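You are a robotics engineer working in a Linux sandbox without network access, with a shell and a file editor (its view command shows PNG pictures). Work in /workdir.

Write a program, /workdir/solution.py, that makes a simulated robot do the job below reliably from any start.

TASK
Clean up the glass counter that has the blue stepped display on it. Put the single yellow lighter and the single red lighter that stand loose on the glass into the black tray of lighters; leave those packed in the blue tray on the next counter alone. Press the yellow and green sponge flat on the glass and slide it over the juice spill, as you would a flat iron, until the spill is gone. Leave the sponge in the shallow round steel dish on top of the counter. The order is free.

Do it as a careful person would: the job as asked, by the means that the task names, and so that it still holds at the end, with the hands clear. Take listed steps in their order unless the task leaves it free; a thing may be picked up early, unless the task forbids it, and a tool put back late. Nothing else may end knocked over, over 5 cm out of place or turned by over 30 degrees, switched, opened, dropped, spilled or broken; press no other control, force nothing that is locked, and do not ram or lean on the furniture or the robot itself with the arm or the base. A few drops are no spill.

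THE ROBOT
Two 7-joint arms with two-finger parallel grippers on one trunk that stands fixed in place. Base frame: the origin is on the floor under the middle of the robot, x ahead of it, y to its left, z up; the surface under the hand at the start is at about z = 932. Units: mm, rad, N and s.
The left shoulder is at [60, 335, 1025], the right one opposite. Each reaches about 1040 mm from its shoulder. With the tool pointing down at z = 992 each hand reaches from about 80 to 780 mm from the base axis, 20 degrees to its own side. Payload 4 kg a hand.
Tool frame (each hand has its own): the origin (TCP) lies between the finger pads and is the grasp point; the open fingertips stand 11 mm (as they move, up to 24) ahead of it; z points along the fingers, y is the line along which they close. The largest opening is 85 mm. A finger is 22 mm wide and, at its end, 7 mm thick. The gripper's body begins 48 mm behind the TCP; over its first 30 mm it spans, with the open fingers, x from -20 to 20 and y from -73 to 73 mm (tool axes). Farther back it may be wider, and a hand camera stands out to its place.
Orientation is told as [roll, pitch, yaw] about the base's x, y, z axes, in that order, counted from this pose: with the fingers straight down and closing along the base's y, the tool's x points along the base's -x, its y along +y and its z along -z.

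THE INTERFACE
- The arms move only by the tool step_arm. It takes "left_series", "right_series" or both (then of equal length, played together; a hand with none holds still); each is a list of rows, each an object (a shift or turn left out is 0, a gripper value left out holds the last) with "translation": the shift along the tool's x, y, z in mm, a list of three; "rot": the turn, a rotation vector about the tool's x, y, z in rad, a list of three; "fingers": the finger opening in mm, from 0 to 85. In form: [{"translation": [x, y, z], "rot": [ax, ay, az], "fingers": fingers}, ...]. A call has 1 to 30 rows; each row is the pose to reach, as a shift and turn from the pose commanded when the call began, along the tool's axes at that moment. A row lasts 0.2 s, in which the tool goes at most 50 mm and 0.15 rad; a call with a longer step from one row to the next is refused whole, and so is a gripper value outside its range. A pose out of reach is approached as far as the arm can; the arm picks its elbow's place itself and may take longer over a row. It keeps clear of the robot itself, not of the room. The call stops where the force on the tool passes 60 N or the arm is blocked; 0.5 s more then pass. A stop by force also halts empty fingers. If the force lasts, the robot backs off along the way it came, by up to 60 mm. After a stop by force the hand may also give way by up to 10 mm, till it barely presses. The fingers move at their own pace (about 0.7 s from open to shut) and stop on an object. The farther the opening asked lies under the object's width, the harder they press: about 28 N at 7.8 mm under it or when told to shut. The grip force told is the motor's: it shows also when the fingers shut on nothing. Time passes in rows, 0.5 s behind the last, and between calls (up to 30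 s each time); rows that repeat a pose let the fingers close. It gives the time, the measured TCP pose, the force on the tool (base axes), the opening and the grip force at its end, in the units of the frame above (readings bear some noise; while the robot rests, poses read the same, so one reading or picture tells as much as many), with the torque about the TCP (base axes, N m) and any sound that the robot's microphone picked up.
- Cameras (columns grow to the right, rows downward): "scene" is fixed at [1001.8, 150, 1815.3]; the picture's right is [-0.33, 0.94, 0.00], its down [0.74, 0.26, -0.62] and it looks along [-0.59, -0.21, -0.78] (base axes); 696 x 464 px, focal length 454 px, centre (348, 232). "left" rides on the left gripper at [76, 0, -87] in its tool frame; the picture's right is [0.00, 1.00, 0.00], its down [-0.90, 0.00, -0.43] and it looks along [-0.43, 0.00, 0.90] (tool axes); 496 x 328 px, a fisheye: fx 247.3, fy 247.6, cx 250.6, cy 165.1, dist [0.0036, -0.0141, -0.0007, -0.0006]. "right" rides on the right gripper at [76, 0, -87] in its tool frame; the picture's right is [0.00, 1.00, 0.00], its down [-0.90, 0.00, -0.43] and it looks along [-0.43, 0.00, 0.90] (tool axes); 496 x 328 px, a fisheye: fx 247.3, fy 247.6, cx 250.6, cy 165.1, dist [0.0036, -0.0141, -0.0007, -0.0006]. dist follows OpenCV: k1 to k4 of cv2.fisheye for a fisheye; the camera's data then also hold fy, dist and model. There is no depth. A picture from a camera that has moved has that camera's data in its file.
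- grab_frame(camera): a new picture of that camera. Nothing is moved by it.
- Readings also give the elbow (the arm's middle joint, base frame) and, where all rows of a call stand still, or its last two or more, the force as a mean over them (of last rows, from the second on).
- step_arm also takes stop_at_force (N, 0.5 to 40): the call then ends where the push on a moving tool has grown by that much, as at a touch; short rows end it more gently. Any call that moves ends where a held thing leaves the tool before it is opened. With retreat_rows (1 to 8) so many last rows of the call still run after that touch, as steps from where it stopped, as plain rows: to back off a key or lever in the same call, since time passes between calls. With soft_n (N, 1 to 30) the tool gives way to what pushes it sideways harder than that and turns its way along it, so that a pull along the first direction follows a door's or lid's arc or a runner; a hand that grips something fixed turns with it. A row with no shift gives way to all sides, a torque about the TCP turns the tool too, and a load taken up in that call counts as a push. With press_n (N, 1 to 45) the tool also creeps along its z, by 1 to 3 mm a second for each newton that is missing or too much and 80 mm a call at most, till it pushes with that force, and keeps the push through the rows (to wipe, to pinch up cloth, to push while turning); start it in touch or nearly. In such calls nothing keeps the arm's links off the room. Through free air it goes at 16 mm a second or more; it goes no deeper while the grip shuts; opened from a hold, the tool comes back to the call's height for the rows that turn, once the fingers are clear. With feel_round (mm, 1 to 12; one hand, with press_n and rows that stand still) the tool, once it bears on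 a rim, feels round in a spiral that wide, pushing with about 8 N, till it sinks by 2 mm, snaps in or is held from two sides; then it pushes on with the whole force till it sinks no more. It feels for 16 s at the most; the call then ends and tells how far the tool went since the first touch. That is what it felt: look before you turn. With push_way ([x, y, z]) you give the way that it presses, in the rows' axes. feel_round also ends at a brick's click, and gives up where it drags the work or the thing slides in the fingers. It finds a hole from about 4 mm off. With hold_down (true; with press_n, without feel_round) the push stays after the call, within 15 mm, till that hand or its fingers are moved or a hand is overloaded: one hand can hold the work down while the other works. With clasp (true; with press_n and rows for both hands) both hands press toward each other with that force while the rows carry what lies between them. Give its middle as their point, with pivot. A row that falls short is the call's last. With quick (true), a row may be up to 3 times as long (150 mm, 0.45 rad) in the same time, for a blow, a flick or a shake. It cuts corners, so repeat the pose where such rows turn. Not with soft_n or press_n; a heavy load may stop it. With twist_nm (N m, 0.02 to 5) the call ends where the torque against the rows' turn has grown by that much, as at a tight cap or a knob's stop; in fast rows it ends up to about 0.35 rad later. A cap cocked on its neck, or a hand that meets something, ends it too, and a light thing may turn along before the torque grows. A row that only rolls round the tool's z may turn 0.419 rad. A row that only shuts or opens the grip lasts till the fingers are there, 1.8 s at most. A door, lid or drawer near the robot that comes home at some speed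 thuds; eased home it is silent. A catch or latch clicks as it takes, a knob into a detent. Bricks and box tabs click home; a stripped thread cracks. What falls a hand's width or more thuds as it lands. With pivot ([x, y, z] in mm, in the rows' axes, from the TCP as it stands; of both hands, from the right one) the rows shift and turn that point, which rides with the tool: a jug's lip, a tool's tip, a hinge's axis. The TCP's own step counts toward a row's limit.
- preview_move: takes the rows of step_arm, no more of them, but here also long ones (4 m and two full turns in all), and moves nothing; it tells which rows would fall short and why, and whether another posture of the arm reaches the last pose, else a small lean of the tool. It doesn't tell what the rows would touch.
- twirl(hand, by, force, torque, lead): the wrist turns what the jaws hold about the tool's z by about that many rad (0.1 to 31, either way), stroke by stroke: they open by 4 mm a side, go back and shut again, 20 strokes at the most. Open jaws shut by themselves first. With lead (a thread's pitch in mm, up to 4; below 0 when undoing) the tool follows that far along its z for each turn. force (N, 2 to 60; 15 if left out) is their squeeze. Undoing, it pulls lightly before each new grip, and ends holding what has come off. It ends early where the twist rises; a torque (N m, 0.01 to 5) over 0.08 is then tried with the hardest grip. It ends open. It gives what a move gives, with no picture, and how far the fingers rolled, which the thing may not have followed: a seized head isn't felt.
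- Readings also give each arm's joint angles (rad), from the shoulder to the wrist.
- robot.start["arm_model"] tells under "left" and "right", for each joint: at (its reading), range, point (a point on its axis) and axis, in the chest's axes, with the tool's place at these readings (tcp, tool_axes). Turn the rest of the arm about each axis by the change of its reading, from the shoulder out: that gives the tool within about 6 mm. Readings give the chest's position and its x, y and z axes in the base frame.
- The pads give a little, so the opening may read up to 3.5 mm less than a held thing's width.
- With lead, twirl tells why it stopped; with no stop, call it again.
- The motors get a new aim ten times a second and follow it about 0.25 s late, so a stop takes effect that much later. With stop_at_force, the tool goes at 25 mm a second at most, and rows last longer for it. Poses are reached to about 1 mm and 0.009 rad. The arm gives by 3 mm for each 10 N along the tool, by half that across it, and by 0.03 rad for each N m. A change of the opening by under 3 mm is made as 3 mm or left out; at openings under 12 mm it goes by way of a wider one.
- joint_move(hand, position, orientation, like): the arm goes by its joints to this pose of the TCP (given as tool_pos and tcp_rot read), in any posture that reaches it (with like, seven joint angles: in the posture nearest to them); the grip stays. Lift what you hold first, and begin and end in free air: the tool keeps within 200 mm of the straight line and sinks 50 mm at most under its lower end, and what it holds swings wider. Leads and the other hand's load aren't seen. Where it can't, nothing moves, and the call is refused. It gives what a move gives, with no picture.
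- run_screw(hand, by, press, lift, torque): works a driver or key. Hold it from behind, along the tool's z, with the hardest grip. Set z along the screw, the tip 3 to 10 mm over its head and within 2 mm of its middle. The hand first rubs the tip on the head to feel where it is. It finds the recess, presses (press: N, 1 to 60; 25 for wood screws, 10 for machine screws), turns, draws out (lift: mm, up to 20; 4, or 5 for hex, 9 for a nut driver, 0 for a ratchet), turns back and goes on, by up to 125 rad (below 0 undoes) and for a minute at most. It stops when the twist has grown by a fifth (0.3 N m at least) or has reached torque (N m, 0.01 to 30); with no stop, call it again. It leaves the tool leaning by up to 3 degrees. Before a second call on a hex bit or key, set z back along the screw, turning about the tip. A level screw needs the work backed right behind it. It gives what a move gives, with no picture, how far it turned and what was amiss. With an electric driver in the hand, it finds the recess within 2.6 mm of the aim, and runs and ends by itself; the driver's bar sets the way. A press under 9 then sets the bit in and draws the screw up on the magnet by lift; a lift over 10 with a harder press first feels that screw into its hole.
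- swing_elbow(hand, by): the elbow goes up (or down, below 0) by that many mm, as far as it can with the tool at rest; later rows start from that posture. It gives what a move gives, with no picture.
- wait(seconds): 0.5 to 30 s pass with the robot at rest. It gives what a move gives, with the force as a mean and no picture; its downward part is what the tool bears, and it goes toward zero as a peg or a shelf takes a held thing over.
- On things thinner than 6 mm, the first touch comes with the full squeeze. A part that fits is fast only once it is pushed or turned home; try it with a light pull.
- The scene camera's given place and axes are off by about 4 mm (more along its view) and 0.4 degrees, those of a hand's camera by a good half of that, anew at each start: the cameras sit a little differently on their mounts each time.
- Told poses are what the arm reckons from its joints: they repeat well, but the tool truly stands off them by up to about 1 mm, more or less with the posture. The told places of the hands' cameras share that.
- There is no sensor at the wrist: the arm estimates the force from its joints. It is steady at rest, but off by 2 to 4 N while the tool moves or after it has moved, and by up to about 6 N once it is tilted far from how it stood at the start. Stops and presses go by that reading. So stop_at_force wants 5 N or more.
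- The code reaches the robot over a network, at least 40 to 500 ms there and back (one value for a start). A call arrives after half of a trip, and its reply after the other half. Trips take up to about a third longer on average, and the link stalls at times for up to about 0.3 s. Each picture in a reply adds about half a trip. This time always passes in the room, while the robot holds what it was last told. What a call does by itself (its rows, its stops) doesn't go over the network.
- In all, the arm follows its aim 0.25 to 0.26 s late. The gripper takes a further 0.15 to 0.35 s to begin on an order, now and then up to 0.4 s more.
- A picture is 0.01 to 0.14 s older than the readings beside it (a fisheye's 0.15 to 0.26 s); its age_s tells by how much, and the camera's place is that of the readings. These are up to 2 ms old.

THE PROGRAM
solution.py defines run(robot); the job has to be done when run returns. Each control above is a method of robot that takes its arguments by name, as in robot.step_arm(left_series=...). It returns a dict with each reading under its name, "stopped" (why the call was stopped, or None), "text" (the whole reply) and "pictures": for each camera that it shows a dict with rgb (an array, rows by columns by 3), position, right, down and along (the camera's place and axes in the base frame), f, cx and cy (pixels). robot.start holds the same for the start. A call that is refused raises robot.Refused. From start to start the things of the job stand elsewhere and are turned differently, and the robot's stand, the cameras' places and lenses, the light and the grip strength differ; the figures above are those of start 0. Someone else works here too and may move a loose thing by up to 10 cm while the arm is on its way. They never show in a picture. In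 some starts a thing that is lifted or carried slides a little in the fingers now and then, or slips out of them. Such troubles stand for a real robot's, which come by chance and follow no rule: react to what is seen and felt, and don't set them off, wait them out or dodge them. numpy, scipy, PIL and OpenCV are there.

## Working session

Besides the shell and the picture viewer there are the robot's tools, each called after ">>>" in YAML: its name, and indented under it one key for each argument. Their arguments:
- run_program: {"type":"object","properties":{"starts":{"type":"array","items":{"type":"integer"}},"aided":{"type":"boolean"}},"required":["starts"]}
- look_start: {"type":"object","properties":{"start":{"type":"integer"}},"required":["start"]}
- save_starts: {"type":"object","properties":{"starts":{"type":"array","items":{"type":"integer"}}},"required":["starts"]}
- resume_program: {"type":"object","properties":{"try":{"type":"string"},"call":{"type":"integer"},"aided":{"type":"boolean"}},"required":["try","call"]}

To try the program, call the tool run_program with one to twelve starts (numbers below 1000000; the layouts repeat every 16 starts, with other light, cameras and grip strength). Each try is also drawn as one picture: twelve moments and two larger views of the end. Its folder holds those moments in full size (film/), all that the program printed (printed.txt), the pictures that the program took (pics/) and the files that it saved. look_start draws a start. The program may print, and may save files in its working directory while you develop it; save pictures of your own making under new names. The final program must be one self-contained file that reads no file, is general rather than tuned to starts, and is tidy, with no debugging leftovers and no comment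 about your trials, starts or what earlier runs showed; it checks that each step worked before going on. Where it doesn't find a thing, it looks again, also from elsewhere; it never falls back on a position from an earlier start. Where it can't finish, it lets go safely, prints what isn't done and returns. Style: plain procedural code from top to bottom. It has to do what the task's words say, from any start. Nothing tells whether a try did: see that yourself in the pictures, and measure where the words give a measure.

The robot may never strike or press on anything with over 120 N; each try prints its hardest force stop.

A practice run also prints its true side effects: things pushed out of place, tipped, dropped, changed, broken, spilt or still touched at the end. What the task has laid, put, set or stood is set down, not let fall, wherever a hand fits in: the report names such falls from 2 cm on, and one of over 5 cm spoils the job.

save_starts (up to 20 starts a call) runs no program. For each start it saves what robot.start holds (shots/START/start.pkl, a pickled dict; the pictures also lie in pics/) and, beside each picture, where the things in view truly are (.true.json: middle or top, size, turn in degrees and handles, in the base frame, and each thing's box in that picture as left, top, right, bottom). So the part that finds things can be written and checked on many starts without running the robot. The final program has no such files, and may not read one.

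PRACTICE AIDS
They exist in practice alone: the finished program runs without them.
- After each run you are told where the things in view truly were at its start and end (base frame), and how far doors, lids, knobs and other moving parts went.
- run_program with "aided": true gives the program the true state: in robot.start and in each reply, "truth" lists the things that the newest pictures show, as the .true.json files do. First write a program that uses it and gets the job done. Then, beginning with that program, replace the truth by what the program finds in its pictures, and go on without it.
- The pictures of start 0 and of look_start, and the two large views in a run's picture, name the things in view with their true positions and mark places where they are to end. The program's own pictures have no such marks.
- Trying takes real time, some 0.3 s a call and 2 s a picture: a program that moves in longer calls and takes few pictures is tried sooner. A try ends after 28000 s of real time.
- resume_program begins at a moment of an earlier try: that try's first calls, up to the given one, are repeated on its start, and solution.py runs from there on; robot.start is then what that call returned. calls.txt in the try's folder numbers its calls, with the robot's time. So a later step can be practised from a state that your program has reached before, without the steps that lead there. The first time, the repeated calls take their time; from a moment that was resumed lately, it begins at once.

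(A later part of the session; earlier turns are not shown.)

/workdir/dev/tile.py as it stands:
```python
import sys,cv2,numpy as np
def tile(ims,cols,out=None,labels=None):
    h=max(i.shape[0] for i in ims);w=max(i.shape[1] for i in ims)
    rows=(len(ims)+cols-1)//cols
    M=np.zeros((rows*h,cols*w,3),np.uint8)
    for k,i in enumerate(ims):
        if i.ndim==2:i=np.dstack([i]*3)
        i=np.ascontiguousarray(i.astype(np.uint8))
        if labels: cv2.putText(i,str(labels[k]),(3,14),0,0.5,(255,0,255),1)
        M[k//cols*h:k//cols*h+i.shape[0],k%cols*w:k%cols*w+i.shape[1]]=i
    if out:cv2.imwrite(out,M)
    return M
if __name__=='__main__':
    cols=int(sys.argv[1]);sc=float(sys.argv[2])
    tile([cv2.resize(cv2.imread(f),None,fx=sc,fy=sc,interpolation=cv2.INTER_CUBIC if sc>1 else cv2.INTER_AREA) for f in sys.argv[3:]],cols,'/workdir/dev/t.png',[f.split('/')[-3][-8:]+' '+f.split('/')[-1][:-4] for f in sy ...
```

View /workdir/dev/t.png

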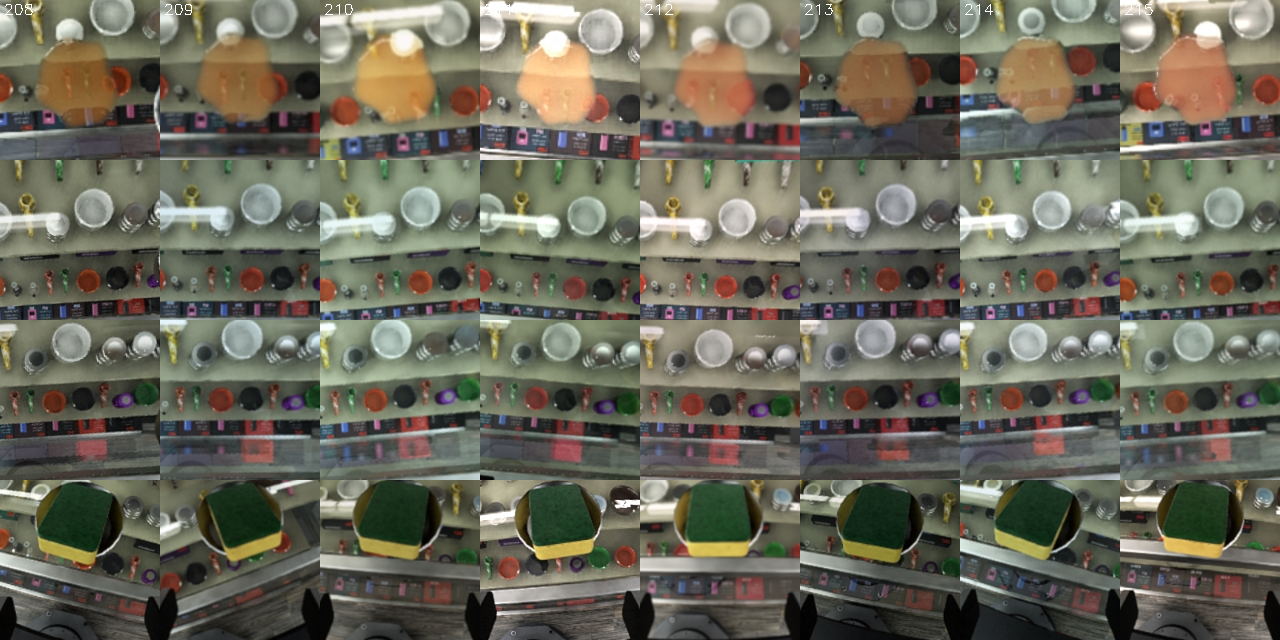

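>>> run_program:
  starts: [216,217,218,219,220,221,222,223]

```text
start 216: the program ran to its end; ended at 385 s after 164 calls; force stops 0; side effects: none; picture: runs/021_start216/film.png
truly, at the start (base frame, mm): lighter middle [567.0, 204.0, 984.0], turned -40.0 degrees; black lighter tray top [769.0, 47.0, 949.0], turned 69.0 degrees; lighter middle [607.0, 264.0, 984.0], turned -60.0 degrees; sponge middle [369.0, -365.0, 961.0]; used ashtray top [383.0, -80.0, 948.0], turned -86.0 degrees; used steel ashtray middle [383.0, -80.0, 959.0], turned -86.0 degrees; rolling paper box middle [588.0, -196.0, 983.0], turned -90.0 degrees; rolling paper box middle [588.0, -196.0, 957.0], turned -93.0 degrees; rolling paper box middle [598.0, 34.0, 983.0], turned -90.0 degrees; rolling paper box middle [598.0, 34.0, 957.0], turned -85.0 degrees; pouch pack middle [549.0, 472.0, 1071.0], turned -90.0 degrees; pouch pack middle [482.0, 472.0, 986.0], turned -90.0 degrees; pouch pack middle [615.0, 472.0, 1156.0], turned -90.0 degrees; rolling paper box middle [549.0, -396.0, 957.0], turned -88.0 degrees; pouch pack middle [549.0, 530.0, 1071.0], turned -90.0 degrees; pouch pack middle [483.0, 530.0, 986.0], turned -89.0 degrees
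truly, at the end (base frame, mm): lighter middle [731.0, 28.0, 988.0], turned -20.0 degrees; black lighter tray top [770.0, 47.0, 949.0], turned 69.0 degrees; lighter middle [746.0, 75.0, 988.0], turned -111.0 degrees; sponge middle [377.0, -81.0, 978.0]; used ashtray top [384.0, -81.0, 948.0], turned -86.0 degrees; rolling paper box middle [549.0, -396.0, 957.0], turned -88.0 degrees; used steel ashtray middle [384.0, -81.0, 959.0], turned -86.0 degrees; rolling paper box middle [588.0, -196.0, 983.0], turned -90.0 degrees; blue counter display middle [586.0, 524.0, 1119.0], turned -90.0 degrees; rolling paper box middle [588.0, -196.0, 957.0], turned -93.0 degrees; glass taster middle [488.0, -686.0, 1043.0], turned -80.0 degrees
Done: put the yellow lighter into the tray
Done: put the red lighter into the tray
Done: wipe the spill away
Done: leave the sponge in the dish

start 217: the program ran to its end; ended at 396 s after 170 calls; force stops 0; side effects: none; picture: runs/021_start217/film.png
truly, at the start (base frame, mm): lighter middle [533.0, 129.0, 984.0], turned -43.0 degrees; black lighter tray top [699.0, -85.0, 949.0], turned 93.0 degrees; lighter middle [576.0, 187.0, 984.0], turned -63.0 degrees; sponge middle [358.0, -282.0, 961.0]; used ashtray top [368.0, -138.0, 949.0], turned -47.0 degrees; used steel ashtray middle [368.0, -138.0, 959.0], turned -47.0 degrees; rolling paper box middle [553.0, -42.0, 984.0], turned -93.0 degrees; pouch pack middle [531.0, 398.0, 1072.0], turned -93.0 degrees; rolling paper box middle [553.0, -42.0, 958.0], turned -89.0 degrees; rolling paper box middle [530.0, -271.0, 984.0], turned -94.0 degrees; pouch pack middle [464.0, 401.0, 987.0], turned -93.0 degrees; pouch pack middle [597.0, 394.0, 1157.0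], turned -94.0 degrees; rolling paper box middle [530.0, -271.0, 958.0], turned -97.0 degrees; pouch pack middle [534.0, 456.0, 1072.0], turned -93.0 degrees; lighter middle [695.0, -5.0, 988.0], turned 93.0 degrees; incense box middle [747.0, 197.0, 1015.0], turned -73.0 degrees
truly, at the end (base frame, mm): lighter middle [673.0, -116.0, 988.0], turned 3.0 degrees; black lighter tray top [699.0, -85.0, 949.0], turned 93.0 degrees; lighter middle [667.0, -47.0, 988.0], turned -87.0 degrees; sponge middle [364.0, -140.0, 979.0]; used ashtray top [371.0, -139.0, 949.0], turned -47.0 degrees; pouch pack middle [531.0, 398.0, 1072.0], turned -93.0 degrees; pouch pack middle [464.0, 401.0, 987.0], turned -93.0 degrees; pouch pack middle [534.0, 456.0, 1072.0], turned -93.0 degrees; pouch pack middle [469.0, 460.0, 987.0], turned -93.0 degrees; used steel ashtray middle [371.0, -139.0, 959.0], turned -47.0 degrees; pouch pack middle [536.0, 514.0, 1072.0], turned -93.0 degrees; pouch pack middle [599.0, 452.0, 1157.0], turned -94.0 degrees; rolling paper box middle [530.0, -271.0, 984.0], turned -94.0 degrees; pouch pack middle [471.0, 518.0, 987.0], turned -93.0 degrees; rolling paper box middle [479.0, -469.0, 958.0], turned -91.0 degrees; rolling paper box middle [530.0, -271.0, 958.0], turned -97.0 degrees
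Done: put the yellow lighter into the tray
Done: put the red lighter into the tray
Done: wipe the spill away
Done: leave the sponge in the dish

start 218: the program ran to its end; ended at 452 s after 170 calls; force stops 0; side effects: none; picture: runs/021_start218/film.png
truly, at the start (base frame, mm): lighter middle [528.0, 281.0, 981.0], turned -33.0 degrees; black lighter tray top [754.0, 39.0, 945.0], turned -69.0 degrees; lighter middle [561.0, 346.0, 981.0], turned -53.0 degrees; sponge middle [378.0, -252.0, 958.0]; used ashtray top [368.0, -13.0, 945.0], turned 53.0 degrees; rolling paper box middle [594.0, -114.0, 980.0], turned -84.0 degrees; used steel ashtray middle [368.0, -13.0, 956.0], turned 53.0 degrees; rolling paper box middle [594.0, -114.0, 954.0], turned -87.0 degrees; pouch pack middle [465.0, 661.0, 1068.0], turned -83.0 degrees; pouch pack middle [473.0, 603.0, 1068.0], turned -83.0 degrees; pouch pack middle [400.0, 654.0, 983.0], turned -83.0 degrees; pouch pack middle [480.0, 546.0, 1068.0], turned -84.0 degrees; pouch pack middle [408.0, 596.0, 983.0], turned -83.0 degrees; pouch pack middle [413.0, 538.0, 983.0], turned -83.0 degrees; rolling paper box middle [577.0, 116.0, 980.0], turned -84.0 degrees; rolling paper box middle [577.0, 116.0, 954.0], turned -79.0 degrees
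truly, at the end (base frame, mm): lighter middle [718.0, 57.0, 985.0], turned 21.0 degrees; black lighter tray top [754.0, 39.0, 945.0], turned -69.0 degrees; lighter middle [728.0, 17.0, 985.0], turned -71.0 degrees; sponge middle [360.0, -14.0, 975.0]; used ashtray top [367.0, -13.0, 945.0], turned 53.0 degrees; pouch pack middle [413.0, 538.0, 983.0], turned -83.0 degrees; rolling paper box middle [577.0, -317.0, 954.0], turned -82.0 degrees; blue counter display middle [511.0, 602.0, 1116.0], turned -83.0 degrees; glass taster middle [549.0, -612.0, 1040.0], turned -73.0 degrees; used steel ashtray middle [367.0, -13.0, 956.0], turned 53.0 degrees; glass taster middle [578.0, -603.0, 1040.0], turned -73.0 degrees; rolling paper box middle [577.0, 116.0, 980.0], turned -84.0 degrees; glass taster middle [557.0, -637.0, 1040.0], turned -73.0 degrees
Done: put the yellow lighter into the tray
Done: put the red lighter into the tray
Done: wipe the spill away
Done: leave the sponge in the dish

start 219: the program ran to its end; ended at 429 s after 178 calls; force stops 0; side effects: none; picture: runs/021_start219/film.png
truly, at the start (base frame, mm): lighter middle [523.0, 194.0, 970.0], turned -46.0 degrees; black lighter tray top [695.0, -203.0, 935.0], turned -145.0 degrees; lighter middle [569.0, 250.0, 970.0], turned -66.0 degrees; sponge middle [272.0, -414.0, 947.0]; used ashtray top [294.0, -172.0, 934.0], turned -137.0 degrees; rolling paper box middle [502.0, -206.0, 969.0], turned -96.0 degrees; rolling paper box middle [502.0, -206.0, 943.0], turned -99.0 degrees; used steel ashtray middle [294.0, -172.0, 945.0], turned -137.0 degrees; pouch pack middle [539.0, 521.0, 1057.0], turned -96.0 degrees; pouch pack middle [474.0, 527.0, 972.0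], turned -95.0 degrees; pouch pack middle [544.0, 579.0, 1057.0], turned -96.0 degrees; pouch pack middle [479.0, 585.0, 972.0], turned -95.0 degrees; pouch pack middle [533.0, 463.0, 1057.0], turned -96.0 degrees; pouch pack middle [467.0, 469.0, 972.0], turned -96.0 degrees; lighter middle [631.0, -249.0, 974.0], turned -145.0 degrees; rolling paper box middle [536.0, 22.0, 969.0], turned -96.0 degrees
truly, at the end (base frame, mm): lighter middle [718.0, -151.0, 974.0], turned -54.0 degrees; black lighter tray top [696.0, -203.0, 935.0], turned -145.0 degrees; lighter middle [625.0, -214.0, 974.0], turned -145.0 degrees; sponge middle [286.0, -173.0, 964.0]; used ashtray top [293.0, -173.0, 934.0], turned -137.0 degrees; used steel ashtray middle [293.0, -173.0, 945.0], turned -137.0 degrees; rolling paper box middle [442.0, -400.0, 943.0], turned -94.0 degrees; pouch pack middle [467.0, 469.0, 972.0], turned -96.0 degrees; rolling paper box middle [502.0, -206.0, 969.0], turned -96.0 degrees; rolling paper box middle [502.0, -206.0, 943.0], turned -99.0 degrees; glass taster middle [352.0, -682.0, 1029.0], turned -86.0 degrees; glass taster middle [382.0, -680.0, 1029.0], turned -86.0 degrees; blue counter display middle [576.0, 511.0, 1105.0], turned -96.0 degrees; glass taster middle [412.0, -678.0, 1029.0], turned -86.0 degrees; glass taster middle [354.0, -709.0, 1029.0], turned -86.0 degrees; glass taster middle [384.0, -707.0, 1029.0], turned -86.0 degrees
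Done: put the yellow lighter into the tray
Done: put the red lighter into the tray
Done: wipe the spill away
Done: leave the sponge in the dish

start 220: the program ran to its end; ended at 403 s after 165 calls; force stops 0; side effects: none; picture: runs/021_start220/film.png
truly, at the start (base frame, mm): lighter middle [562.0, 150.0, 972.0], turned -46.0 degrees; lighter middle [609.0, 205.0, 972.0], turned -66.0 degrees; sponge middle [410.0, -213.0, 949.0]; used ashtray top [398.0, -76.0, 936.0], turned -38.0 degrees; used steel ashtray middle [398.0, -76.0, 947.0], turned -38.0 degrees; rolling paper box middle [573.0, -22.0, 971.0], turned -96.0 degrees; pouch pack middle [574.0, 418.0, 1059.0], turned -97.0 degrees; rolling paper box middle [573.0, -22.0, 945.0], turned -92.0 degrees; pouch pack middle [508.0, 425.0, 974.0], turned -96.0 degrees; rolling paper box middle [538.0, -250.0, 971.0], turned -97.0 degrees; pouch pack middle [640.0, 411.0, 1144.0], turned -97.0 degrees; rolling paper box middle [538.0, -250.0, 945.0], turned -100.0 degrees; pouch pack middle [581.0, 476.0, 1059.0], turned -96.0 degrees; pouch pack middle [516.0, 483.0, 974.0], turned -96.0 degrees; pouch pack middle [646.0, 469.0, 1144.0], turned -97.0 degrees; incense box middle [780.0, 206.0, 1002.0], turned -76.0 degrees
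truly, at the end (base frame, mm): lighter middle [754.0, 4.0, 976.0], turned -15.0 degrees; black lighter tray top [768.0, -50.0, 937.0], turned 75.0 degrees; lighter middle [732.0, -72.0, 976.0], turned -106.0 degrees; sponge middle [390.0, -77.0, 966.0]; used ashtray top [397.0, -77.0, 936.0], turned -38.0 degrees; pouch pack middle [574.0, 418.0, 1059.0], turned -97.0 degrees; pouch pack middle [508.0, 425.0, 974.0], turned -96.0 degrees; rolling paper box middle [476.0, -444.0, 945.0], turned -95.0 degrees; rolling paper box middle [538.0, -250.0, 971.0], turned -97.0 degrees; pouch pack middle [581.0, 476.0, 1059.0], turned -96.0 degrees; pouch pack middle [516.0, 483.0, 974.0], turned -96.0 degrees; pouch pack middle [640.0, 411.0, 1144.0], turned -97.0 degrees; rolling paper box middle [538.0, -250.0, 945.0], turned -100.0 degrees; pouch pack middle [646.0, 469.0, 1144.0], turned -97.0 degrees; used steel ashtray middle [397.0, -77.0, 947.0], turned -38.0 degrees; pouch pack middle [586.0, 534.0, 1059.0], turned -96.0 degrees
Done: put the yellow lighter into the tray
Done: put the red lighter into the tray
Done: wipe the spill away
Done: leave the sponge in the dish

start 221: the program ran to its end; ended at 405 s after 170 calls; force stops 0; side effects: none; picture: runs/021_start221/film.png
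truly, at the start (base frame, mm): lighter middle [569.0, 176.0, 966.0], turned -40.0 degrees; black lighter tray top [782.0, -110.0, 931.0], turned 43.0 degrees; lighter middle [608.0, 236.0, 966.0], turned -60.0 degrees; sponge middle [401.0, -501.0, 943.0]; used ashtray top [441.0, -131.0, 931.0], turned -19.0 degrees; pouch pack middle [483.0, 560.0, 969.0], turned -89.0 degrees; pouch pack middle [484.0, 502.0, 969.0], turned -89.0 degrees; pouch pack middle [548.0, 560.0, 1054.0], turned -90.0 degrees; pouch pack middle [550.0, 502.0, 1054.0], turned -89.0 degrees; pouch pack middle [483.0, 443.0, 969.0], turned -90.0 degrees; pouch pack middle [550.0, 444.0, 1054.0], turned -90.0 degrees; pouch pack middle [615.0, 503.0, 1139.0], turned -90.0 degrees; used steel ashtray middle [441.0, -131.0, 941.0], turned -19.0 degrees; pouch pack middle [616.0, 444.0, 1139.0], turned -90.0 degrees; blue counter display middle [587.0, 496.0, 1102.0], turned -90.0 degrees; incense box middle [595.0, 746.0, 997.0], turned -40.0 degrees
truly, at the end (base frame, mm): lighter middle [763.0, -91.0, 970.0], turned -47.0 degrees; black lighter tray top [782.0, -110.0, 931.0], turned 43.0 degrees; lighter middle [723.0, -124.0, 970.0], turned -137.0 degrees; sponge middle [436.0, -132.0, 961.0]; used ashtray top [443.0, -131.0, 931.0], turned -18.0 degrees; pouch pack middle [550.0, 444.0, 1054.0], turned -90.0 degrees; pouch pack middle [483.0, 443.0, 969.0], turned -90.0 degrees; pouch pack middle [550.0, 502.0, 1054.0], turned -89.0 degrees; pouch pack middle [616.0, 444.0, 1139.0], turned -90.0 degrees; pouch pack middle [484.0, 502.0, 969.0], turned -89.0 degrees; pouch pack middle [615.0, 503.0, 1139.0], turned -90.0 degrees; used steel ashtray middle [443.0, -131.0, 941.0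], turned -18.0 degrees; pouch pack middle [548.0, 560.0, 1054.0], turned -90.0 degrees; pouch pack middle [483.0, 560.0, 969.0], turned -89.0 degrees; rolling paper box middle [552.0, -424.0, 940.0], turned -88.0 degrees; rolling paper box middle [591.0, -224.0, 966.0], turned -90.0 degrees
Done: put the yellow lighter into the tray
Done: put the red lighter into the tray
Done: wipe the spill away
Done: leave the sponge in the dish

start 222: the program ran to its end; ended at 399 s after 166 calls; force stops 0; side effects: none; picture: runs/021_start222/film.png
truly, at the start (base frame, mm): lighter middle [603.0, 167.0, 969.0], turned -45.0 degrees; black lighter tray top [801.0, -35.0, 934.0], turned -118.0 degrees; lighter middle [648.0, 223.0, 969.0], turned -65.0 degrees; sponge middle [401.0, -424.0, 946.0]; used ashtray top [377.0, -151.0, 934.0], turned -117.0 degrees; used steel ashtray middle [377.0, -151.0, 944.0], turned -117.0 degrees; rolling paper box middle [588.0, -233.0, 969.0], turned -95.0 degrees; rolling paper box middle [588.0, -233.0, 943.0], turned -98.0 degrees; pouch pack middle [553.0, 557.0, 972.0], turned -95.0 degrees; pouch pack middle [549.0, 499.0, 972.0], turned -95.0 degrees; pouch pack middle [618.0, 551.0, 1057.0], turned -95.0 degrees; pouch pack middle [614.0, 493.0, 1057.0], turned -95.0 degrees; pouch pack middle [542.0, 441.0, 972.0], turned -95.0 degrees; rolling paper box middle [530.0, -429.0, 943.0], turned -93.0 degrees; pouch pack middle [609.0, 435.0, 1057.0], turned -95.0 degrees; rolling paper box middle [618.0, -5.0, 969.0], turned -95.0 degrees
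truly, at the end (base frame, mm): lighter middle [795.0, 12.0, 973.0], turned -28.0 degrees; black lighter tray top [801.0, -35.0, 934.0], turned -118.0 degrees; lighter middle [749.0, -68.0, 973.0], turned -118.0 degrees; sponge middle [371.0, -152.0, 964.0]; used ashtray top [378.0, -151.0, 934.0], turned -117.0 degrees; used steel ashtray middle [378.0, -151.0, 944.0], turned -117.0 degrees; pouch pack middle [542.0, 441.0, 972.0], turned -95.0 degrees; pouch pack middle [609.0, 435.0, 1057.0], turned -95.0 degrees; rolling paper box middle [530.0, -429.0, 943.0], turned -93.0 degrees; pouch pack middle [549.0, 499.0, 972.0], turned -95.0 degrees; rolling paper box middle [588.0, -233.0, 969.0], turned -95.0 degrees; rolling paper box middle [588.0, -233.0, 943.0], turned -98.0 degrees; pouch pack middle [553.0, 557.0, 972.0], turned -95.0 degrees
Done: put the yellow lighter into the tray
Done: put the red lighter into the tray
Done: wipe the spill away
Done: leave the sponge in the dish

start 223: the program ran to its end; ended at 416 s after 168 calls; force stops 0; side effects: none; picture: runs/021_start223/film.png
truly, at the start (base frame, mm): lighter middle [536.0, 136.0, 981.0], turned -47.0 degrees; black lighter tray top [690.0, -41.0, 946.0], turned 79.0 degrees; lighter middle [583.0, 191.0, 981.0], turned -67.0 degrees; sponge middle [339.0, -278.0, 958.0]; used ashtray top [367.0, -99.0, 946.0], turned 106.0 degrees; used steel ashtray middle [367.0, -99.0, 956.0], turned 106.0 degrees; rolling paper box middle [510.0, -264.0, 981.0], turned -97.0 degrees; rolling paper box middle [510.0, -264.0, 955.0], turned -100.0 degrees; rolling paper box middle [547.0, -36.0, 981.0], turned -97.0 degrees; rolling paper box middle [547.0, -36.0,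 955.0], turned -92.0 degrees; lighter middle [675.0, -119.0, 985.0], turned 79.0 degrees; lighter middle [681.0, -88.0, 985.0], turned 79.0 degrees; lighter middle [687.0, -57.0, 985.0], turned 79.0 degrees; lighter middle [693.0, -25.0, 985.0], turned 79.0 degrees; black lighter tray middle [690.0, -41.0, 967.0], turned 79.0 degrees; lighter middle [699.0, 6.0, 985.0], turned 79.0 degrees
truly, at the end (base frame, mm): lighter middle [667.0, -28.0, 985.0], turned -10.0 degrees; black lighter tray top [690.0, -41.0, 946.0], turned 79.0 degrees; lighter middle [651.0, -76.0, 985.0], turned -102.0 degrees; sponge middle [359.0, -99.0, 975.0]; used ashtray top [366.0, -99.0, 946.0], turned 106.0 degrees; pouch pack middle [484.0, 412.0, 984.0], turned -97.0 degrees; rolling paper box middle [447.0, -458.0, 955.0], turned -95.0 degrees; rolling paper box middle [510.0, -264.0, 981.0], turned -97.0 degrees; rolling paper box middle [510.0, -264.0, 955.0], turned -100.0 degrees; used steel ashtray middle [366.0, -99.0, 956.0], turned 106.0 degrees; blue counter display middle [593.0, 451.0, 1117.0], turned -97.0 degrees; rolling paper box middle [648.0, -461.0, 1007.0], turned -95.0 degrees; glass taster middle [353.0, -738.0, 1041.0], turned -87.0 degrees
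Done: put the yellow lighter into the tray
Done: put the red lighter into the tray
Done: wipe the spill away
Done: leave the sponge in the dish
```

```bash
cd /workdir && cmp solution.py dev/final_v1.py && echo same && ls -d runs/021_* && python3 dev/spill2.py '021_*'; for r in runs/020_* runs/021_*; do echo $r $(grep -c grab_frame $r/calls.txt) $(wc -l < $r/calls.txt); done
```

```text
same
runs/021_start216
runs/021_start217
runs/021_start218
runs/021_start219
runs/021_start220
runs/021_start221
runs/021_start222
runs/021_start223
runs/020_start208 32 171
runs/020_start209 32 168
runs/020_start210 32 167
runs/020_start211 32 167
runs/020_start212 32 171
runs/020_start213 32 172
runs/020_start214 39 243
runs/020_start215 32 172
runs/021_start216 32 164
runs/021_start217 32 170
runs/021_start218 32 170
runs/021_start219 32 178
runs/021_start220 31 165
runs/021_start221 32 170
runs/021_start222 32 166
runs/021_start223 32 168
```

View /workdir/dev/t.png

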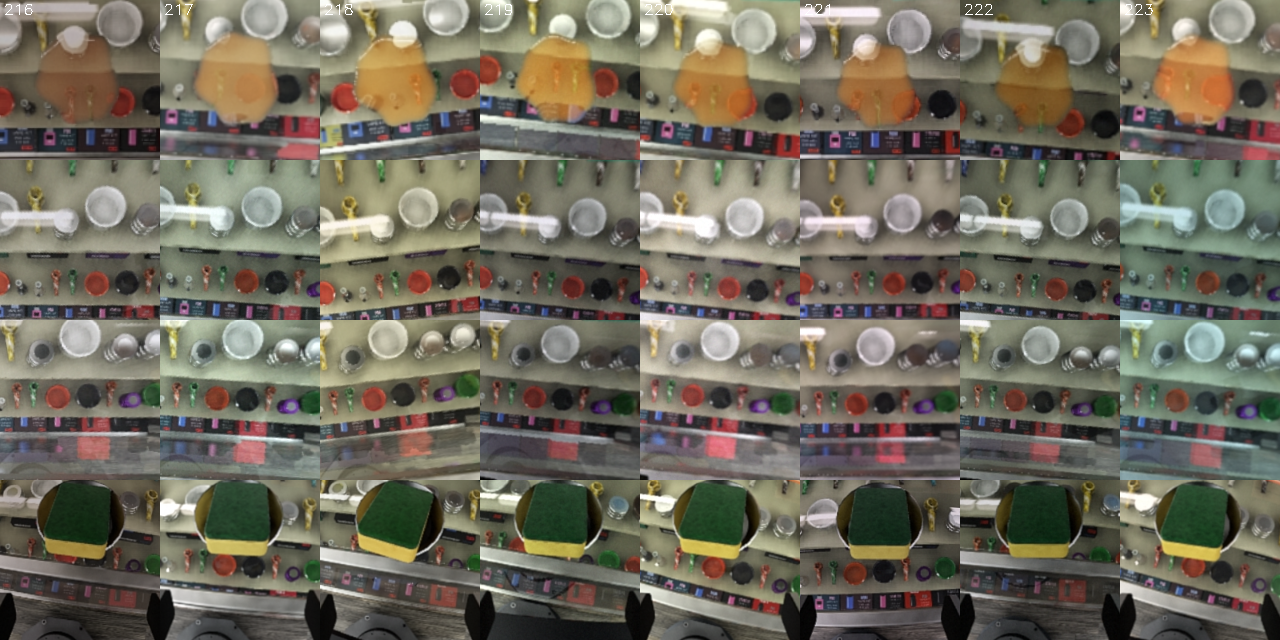

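```bash
cd /workdir && python3 - <<'E'
import numpy as np
D={208:((738,-83,941,94),(711,-85,980),(704,-35,980)),209:((756,-111,948,66),(724,-120,987),(748,-53,987)),210:((790,190,944,-172),(726,147,983),(707,208,983)),
211:((785,-122,939,-110),(783,-46,978),(762,-93,978)),212:((739,-73,933,77),(706,-98,972),(714,-47,972)),213:((695,-151,947,89),(672,-80,986),(665,-140,986)),
214:((706,-17,937,87),(682,44,976),(676,-34,976)),215:((742,-90,948,100),(708,-57,987),(714,-96,987)),216:((770,47,949,69),(731,28,988),(746,75,988)),
217:((699,-85,949,93),(673,-116,988),(667,-47,988)),218:((754,39,945,-69),(718,57,985),(728,17,985)),219:((696,-203,935,-145),(718,-151,974),(625,-214,974)),
220:((768,-50,937,75),(754,4,976),(732,-72,976)),221:((782,-110,931,43),(763,-91,970),(723,-124,970)),222:((801,-35,934,-118),(795,12,973),(749,-68,973)),223:((690,-41,946,79),(667,-28,985),(651,-76,985))}
for n,(t,*L) in D.items():
    a=np.radians(t[3]);R=np.array([[np.cos(a),-np.sin(a),0],[np.sin(a),np.cos(a),0],[0,0,1]])
    print(n,[np.round((np.array(l)-t[:3])@R).astype(int).tolist() for l in L])
E
python3 dev/tile.py 3 0.62 runs/020_start210/film/00_* runs/020_start210/film/11_* runs/021_start220/film/11_* runs/020_start214/film/0[3-6]_* runs/020_start214/film/07_* runs/021_start219/film/11_*; sed -n 36,50p runs/020_start214/calls.txt; grep -n "open(\|pickle\|truth\|trace\|print(" solution.py
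```

```text
208 [[0, 27, 39], [50, 31, 39]]
209 [[-21, 26, 39], [50, 31, 39]]
210 [[69, 34, 39], [80, -29, 39]]
211 [[-71, -28, 39], [-19, -32, 39]]
212 [[-32, 27, 39], [20, 30, 39]]
213 [[71, 24, 39], [10, 30, 39]]
214 [[60, 27, 39], [-19, 29, 39]]
215 [[38, 28, 39], [-1, 29, 39]]
216 [[-32, 30, 39], [18, 32, 39]]
217 [[-30, 28, 39], [40, 30, 39]]
218 [[-30, -27, 40], [11, -32, 40]]
219 [[-48, -30, 39], [64, -32, 39]]
220 [[49, 27, 39], [-31, 29, 39]]
221 [[-1, 27, 39], [-53, 30, 39]]
222 [[-39, -27, 39], [54, -30, 39]]
223 [[8, 25, 39], [-42, 32, 39]]
36 80.9 s joint_move
37 81.0 s grab_frame
38 84.5 s step_arm
39 85.7 s joint_move
40 85.8 s grab_frame
41 87.5 s step_arm
42 90.9 s step_arm
43 92.7 s step_arm
44 94.5 s step_arm
45 97.5 s step_arm
46 99.5 s step_arm
47 103.5 s joint_move
48 106.9 s joint_move
49 109.9 s joint_move
50 110.0 s grab_frame
1210:        print("The robot refused a move:", refusal)
1215:        print("Done:" if done[name] else "NOT done:", step)
```

View /workdir/dev/t.png

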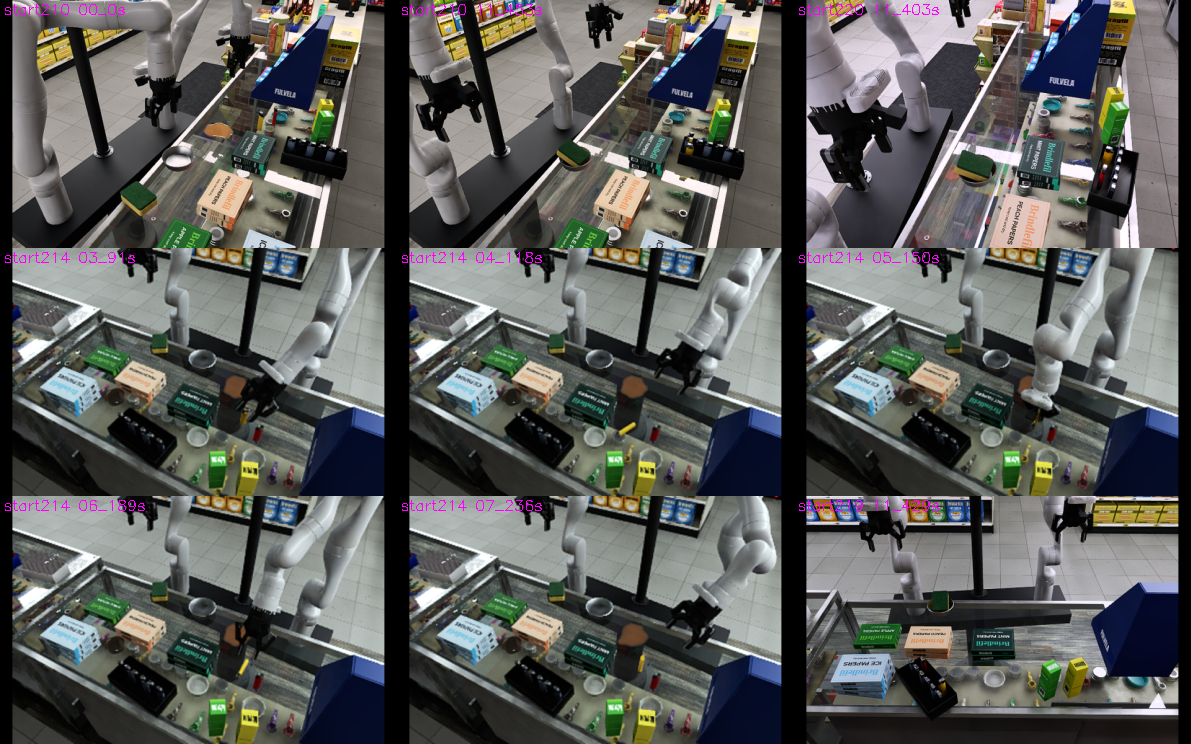

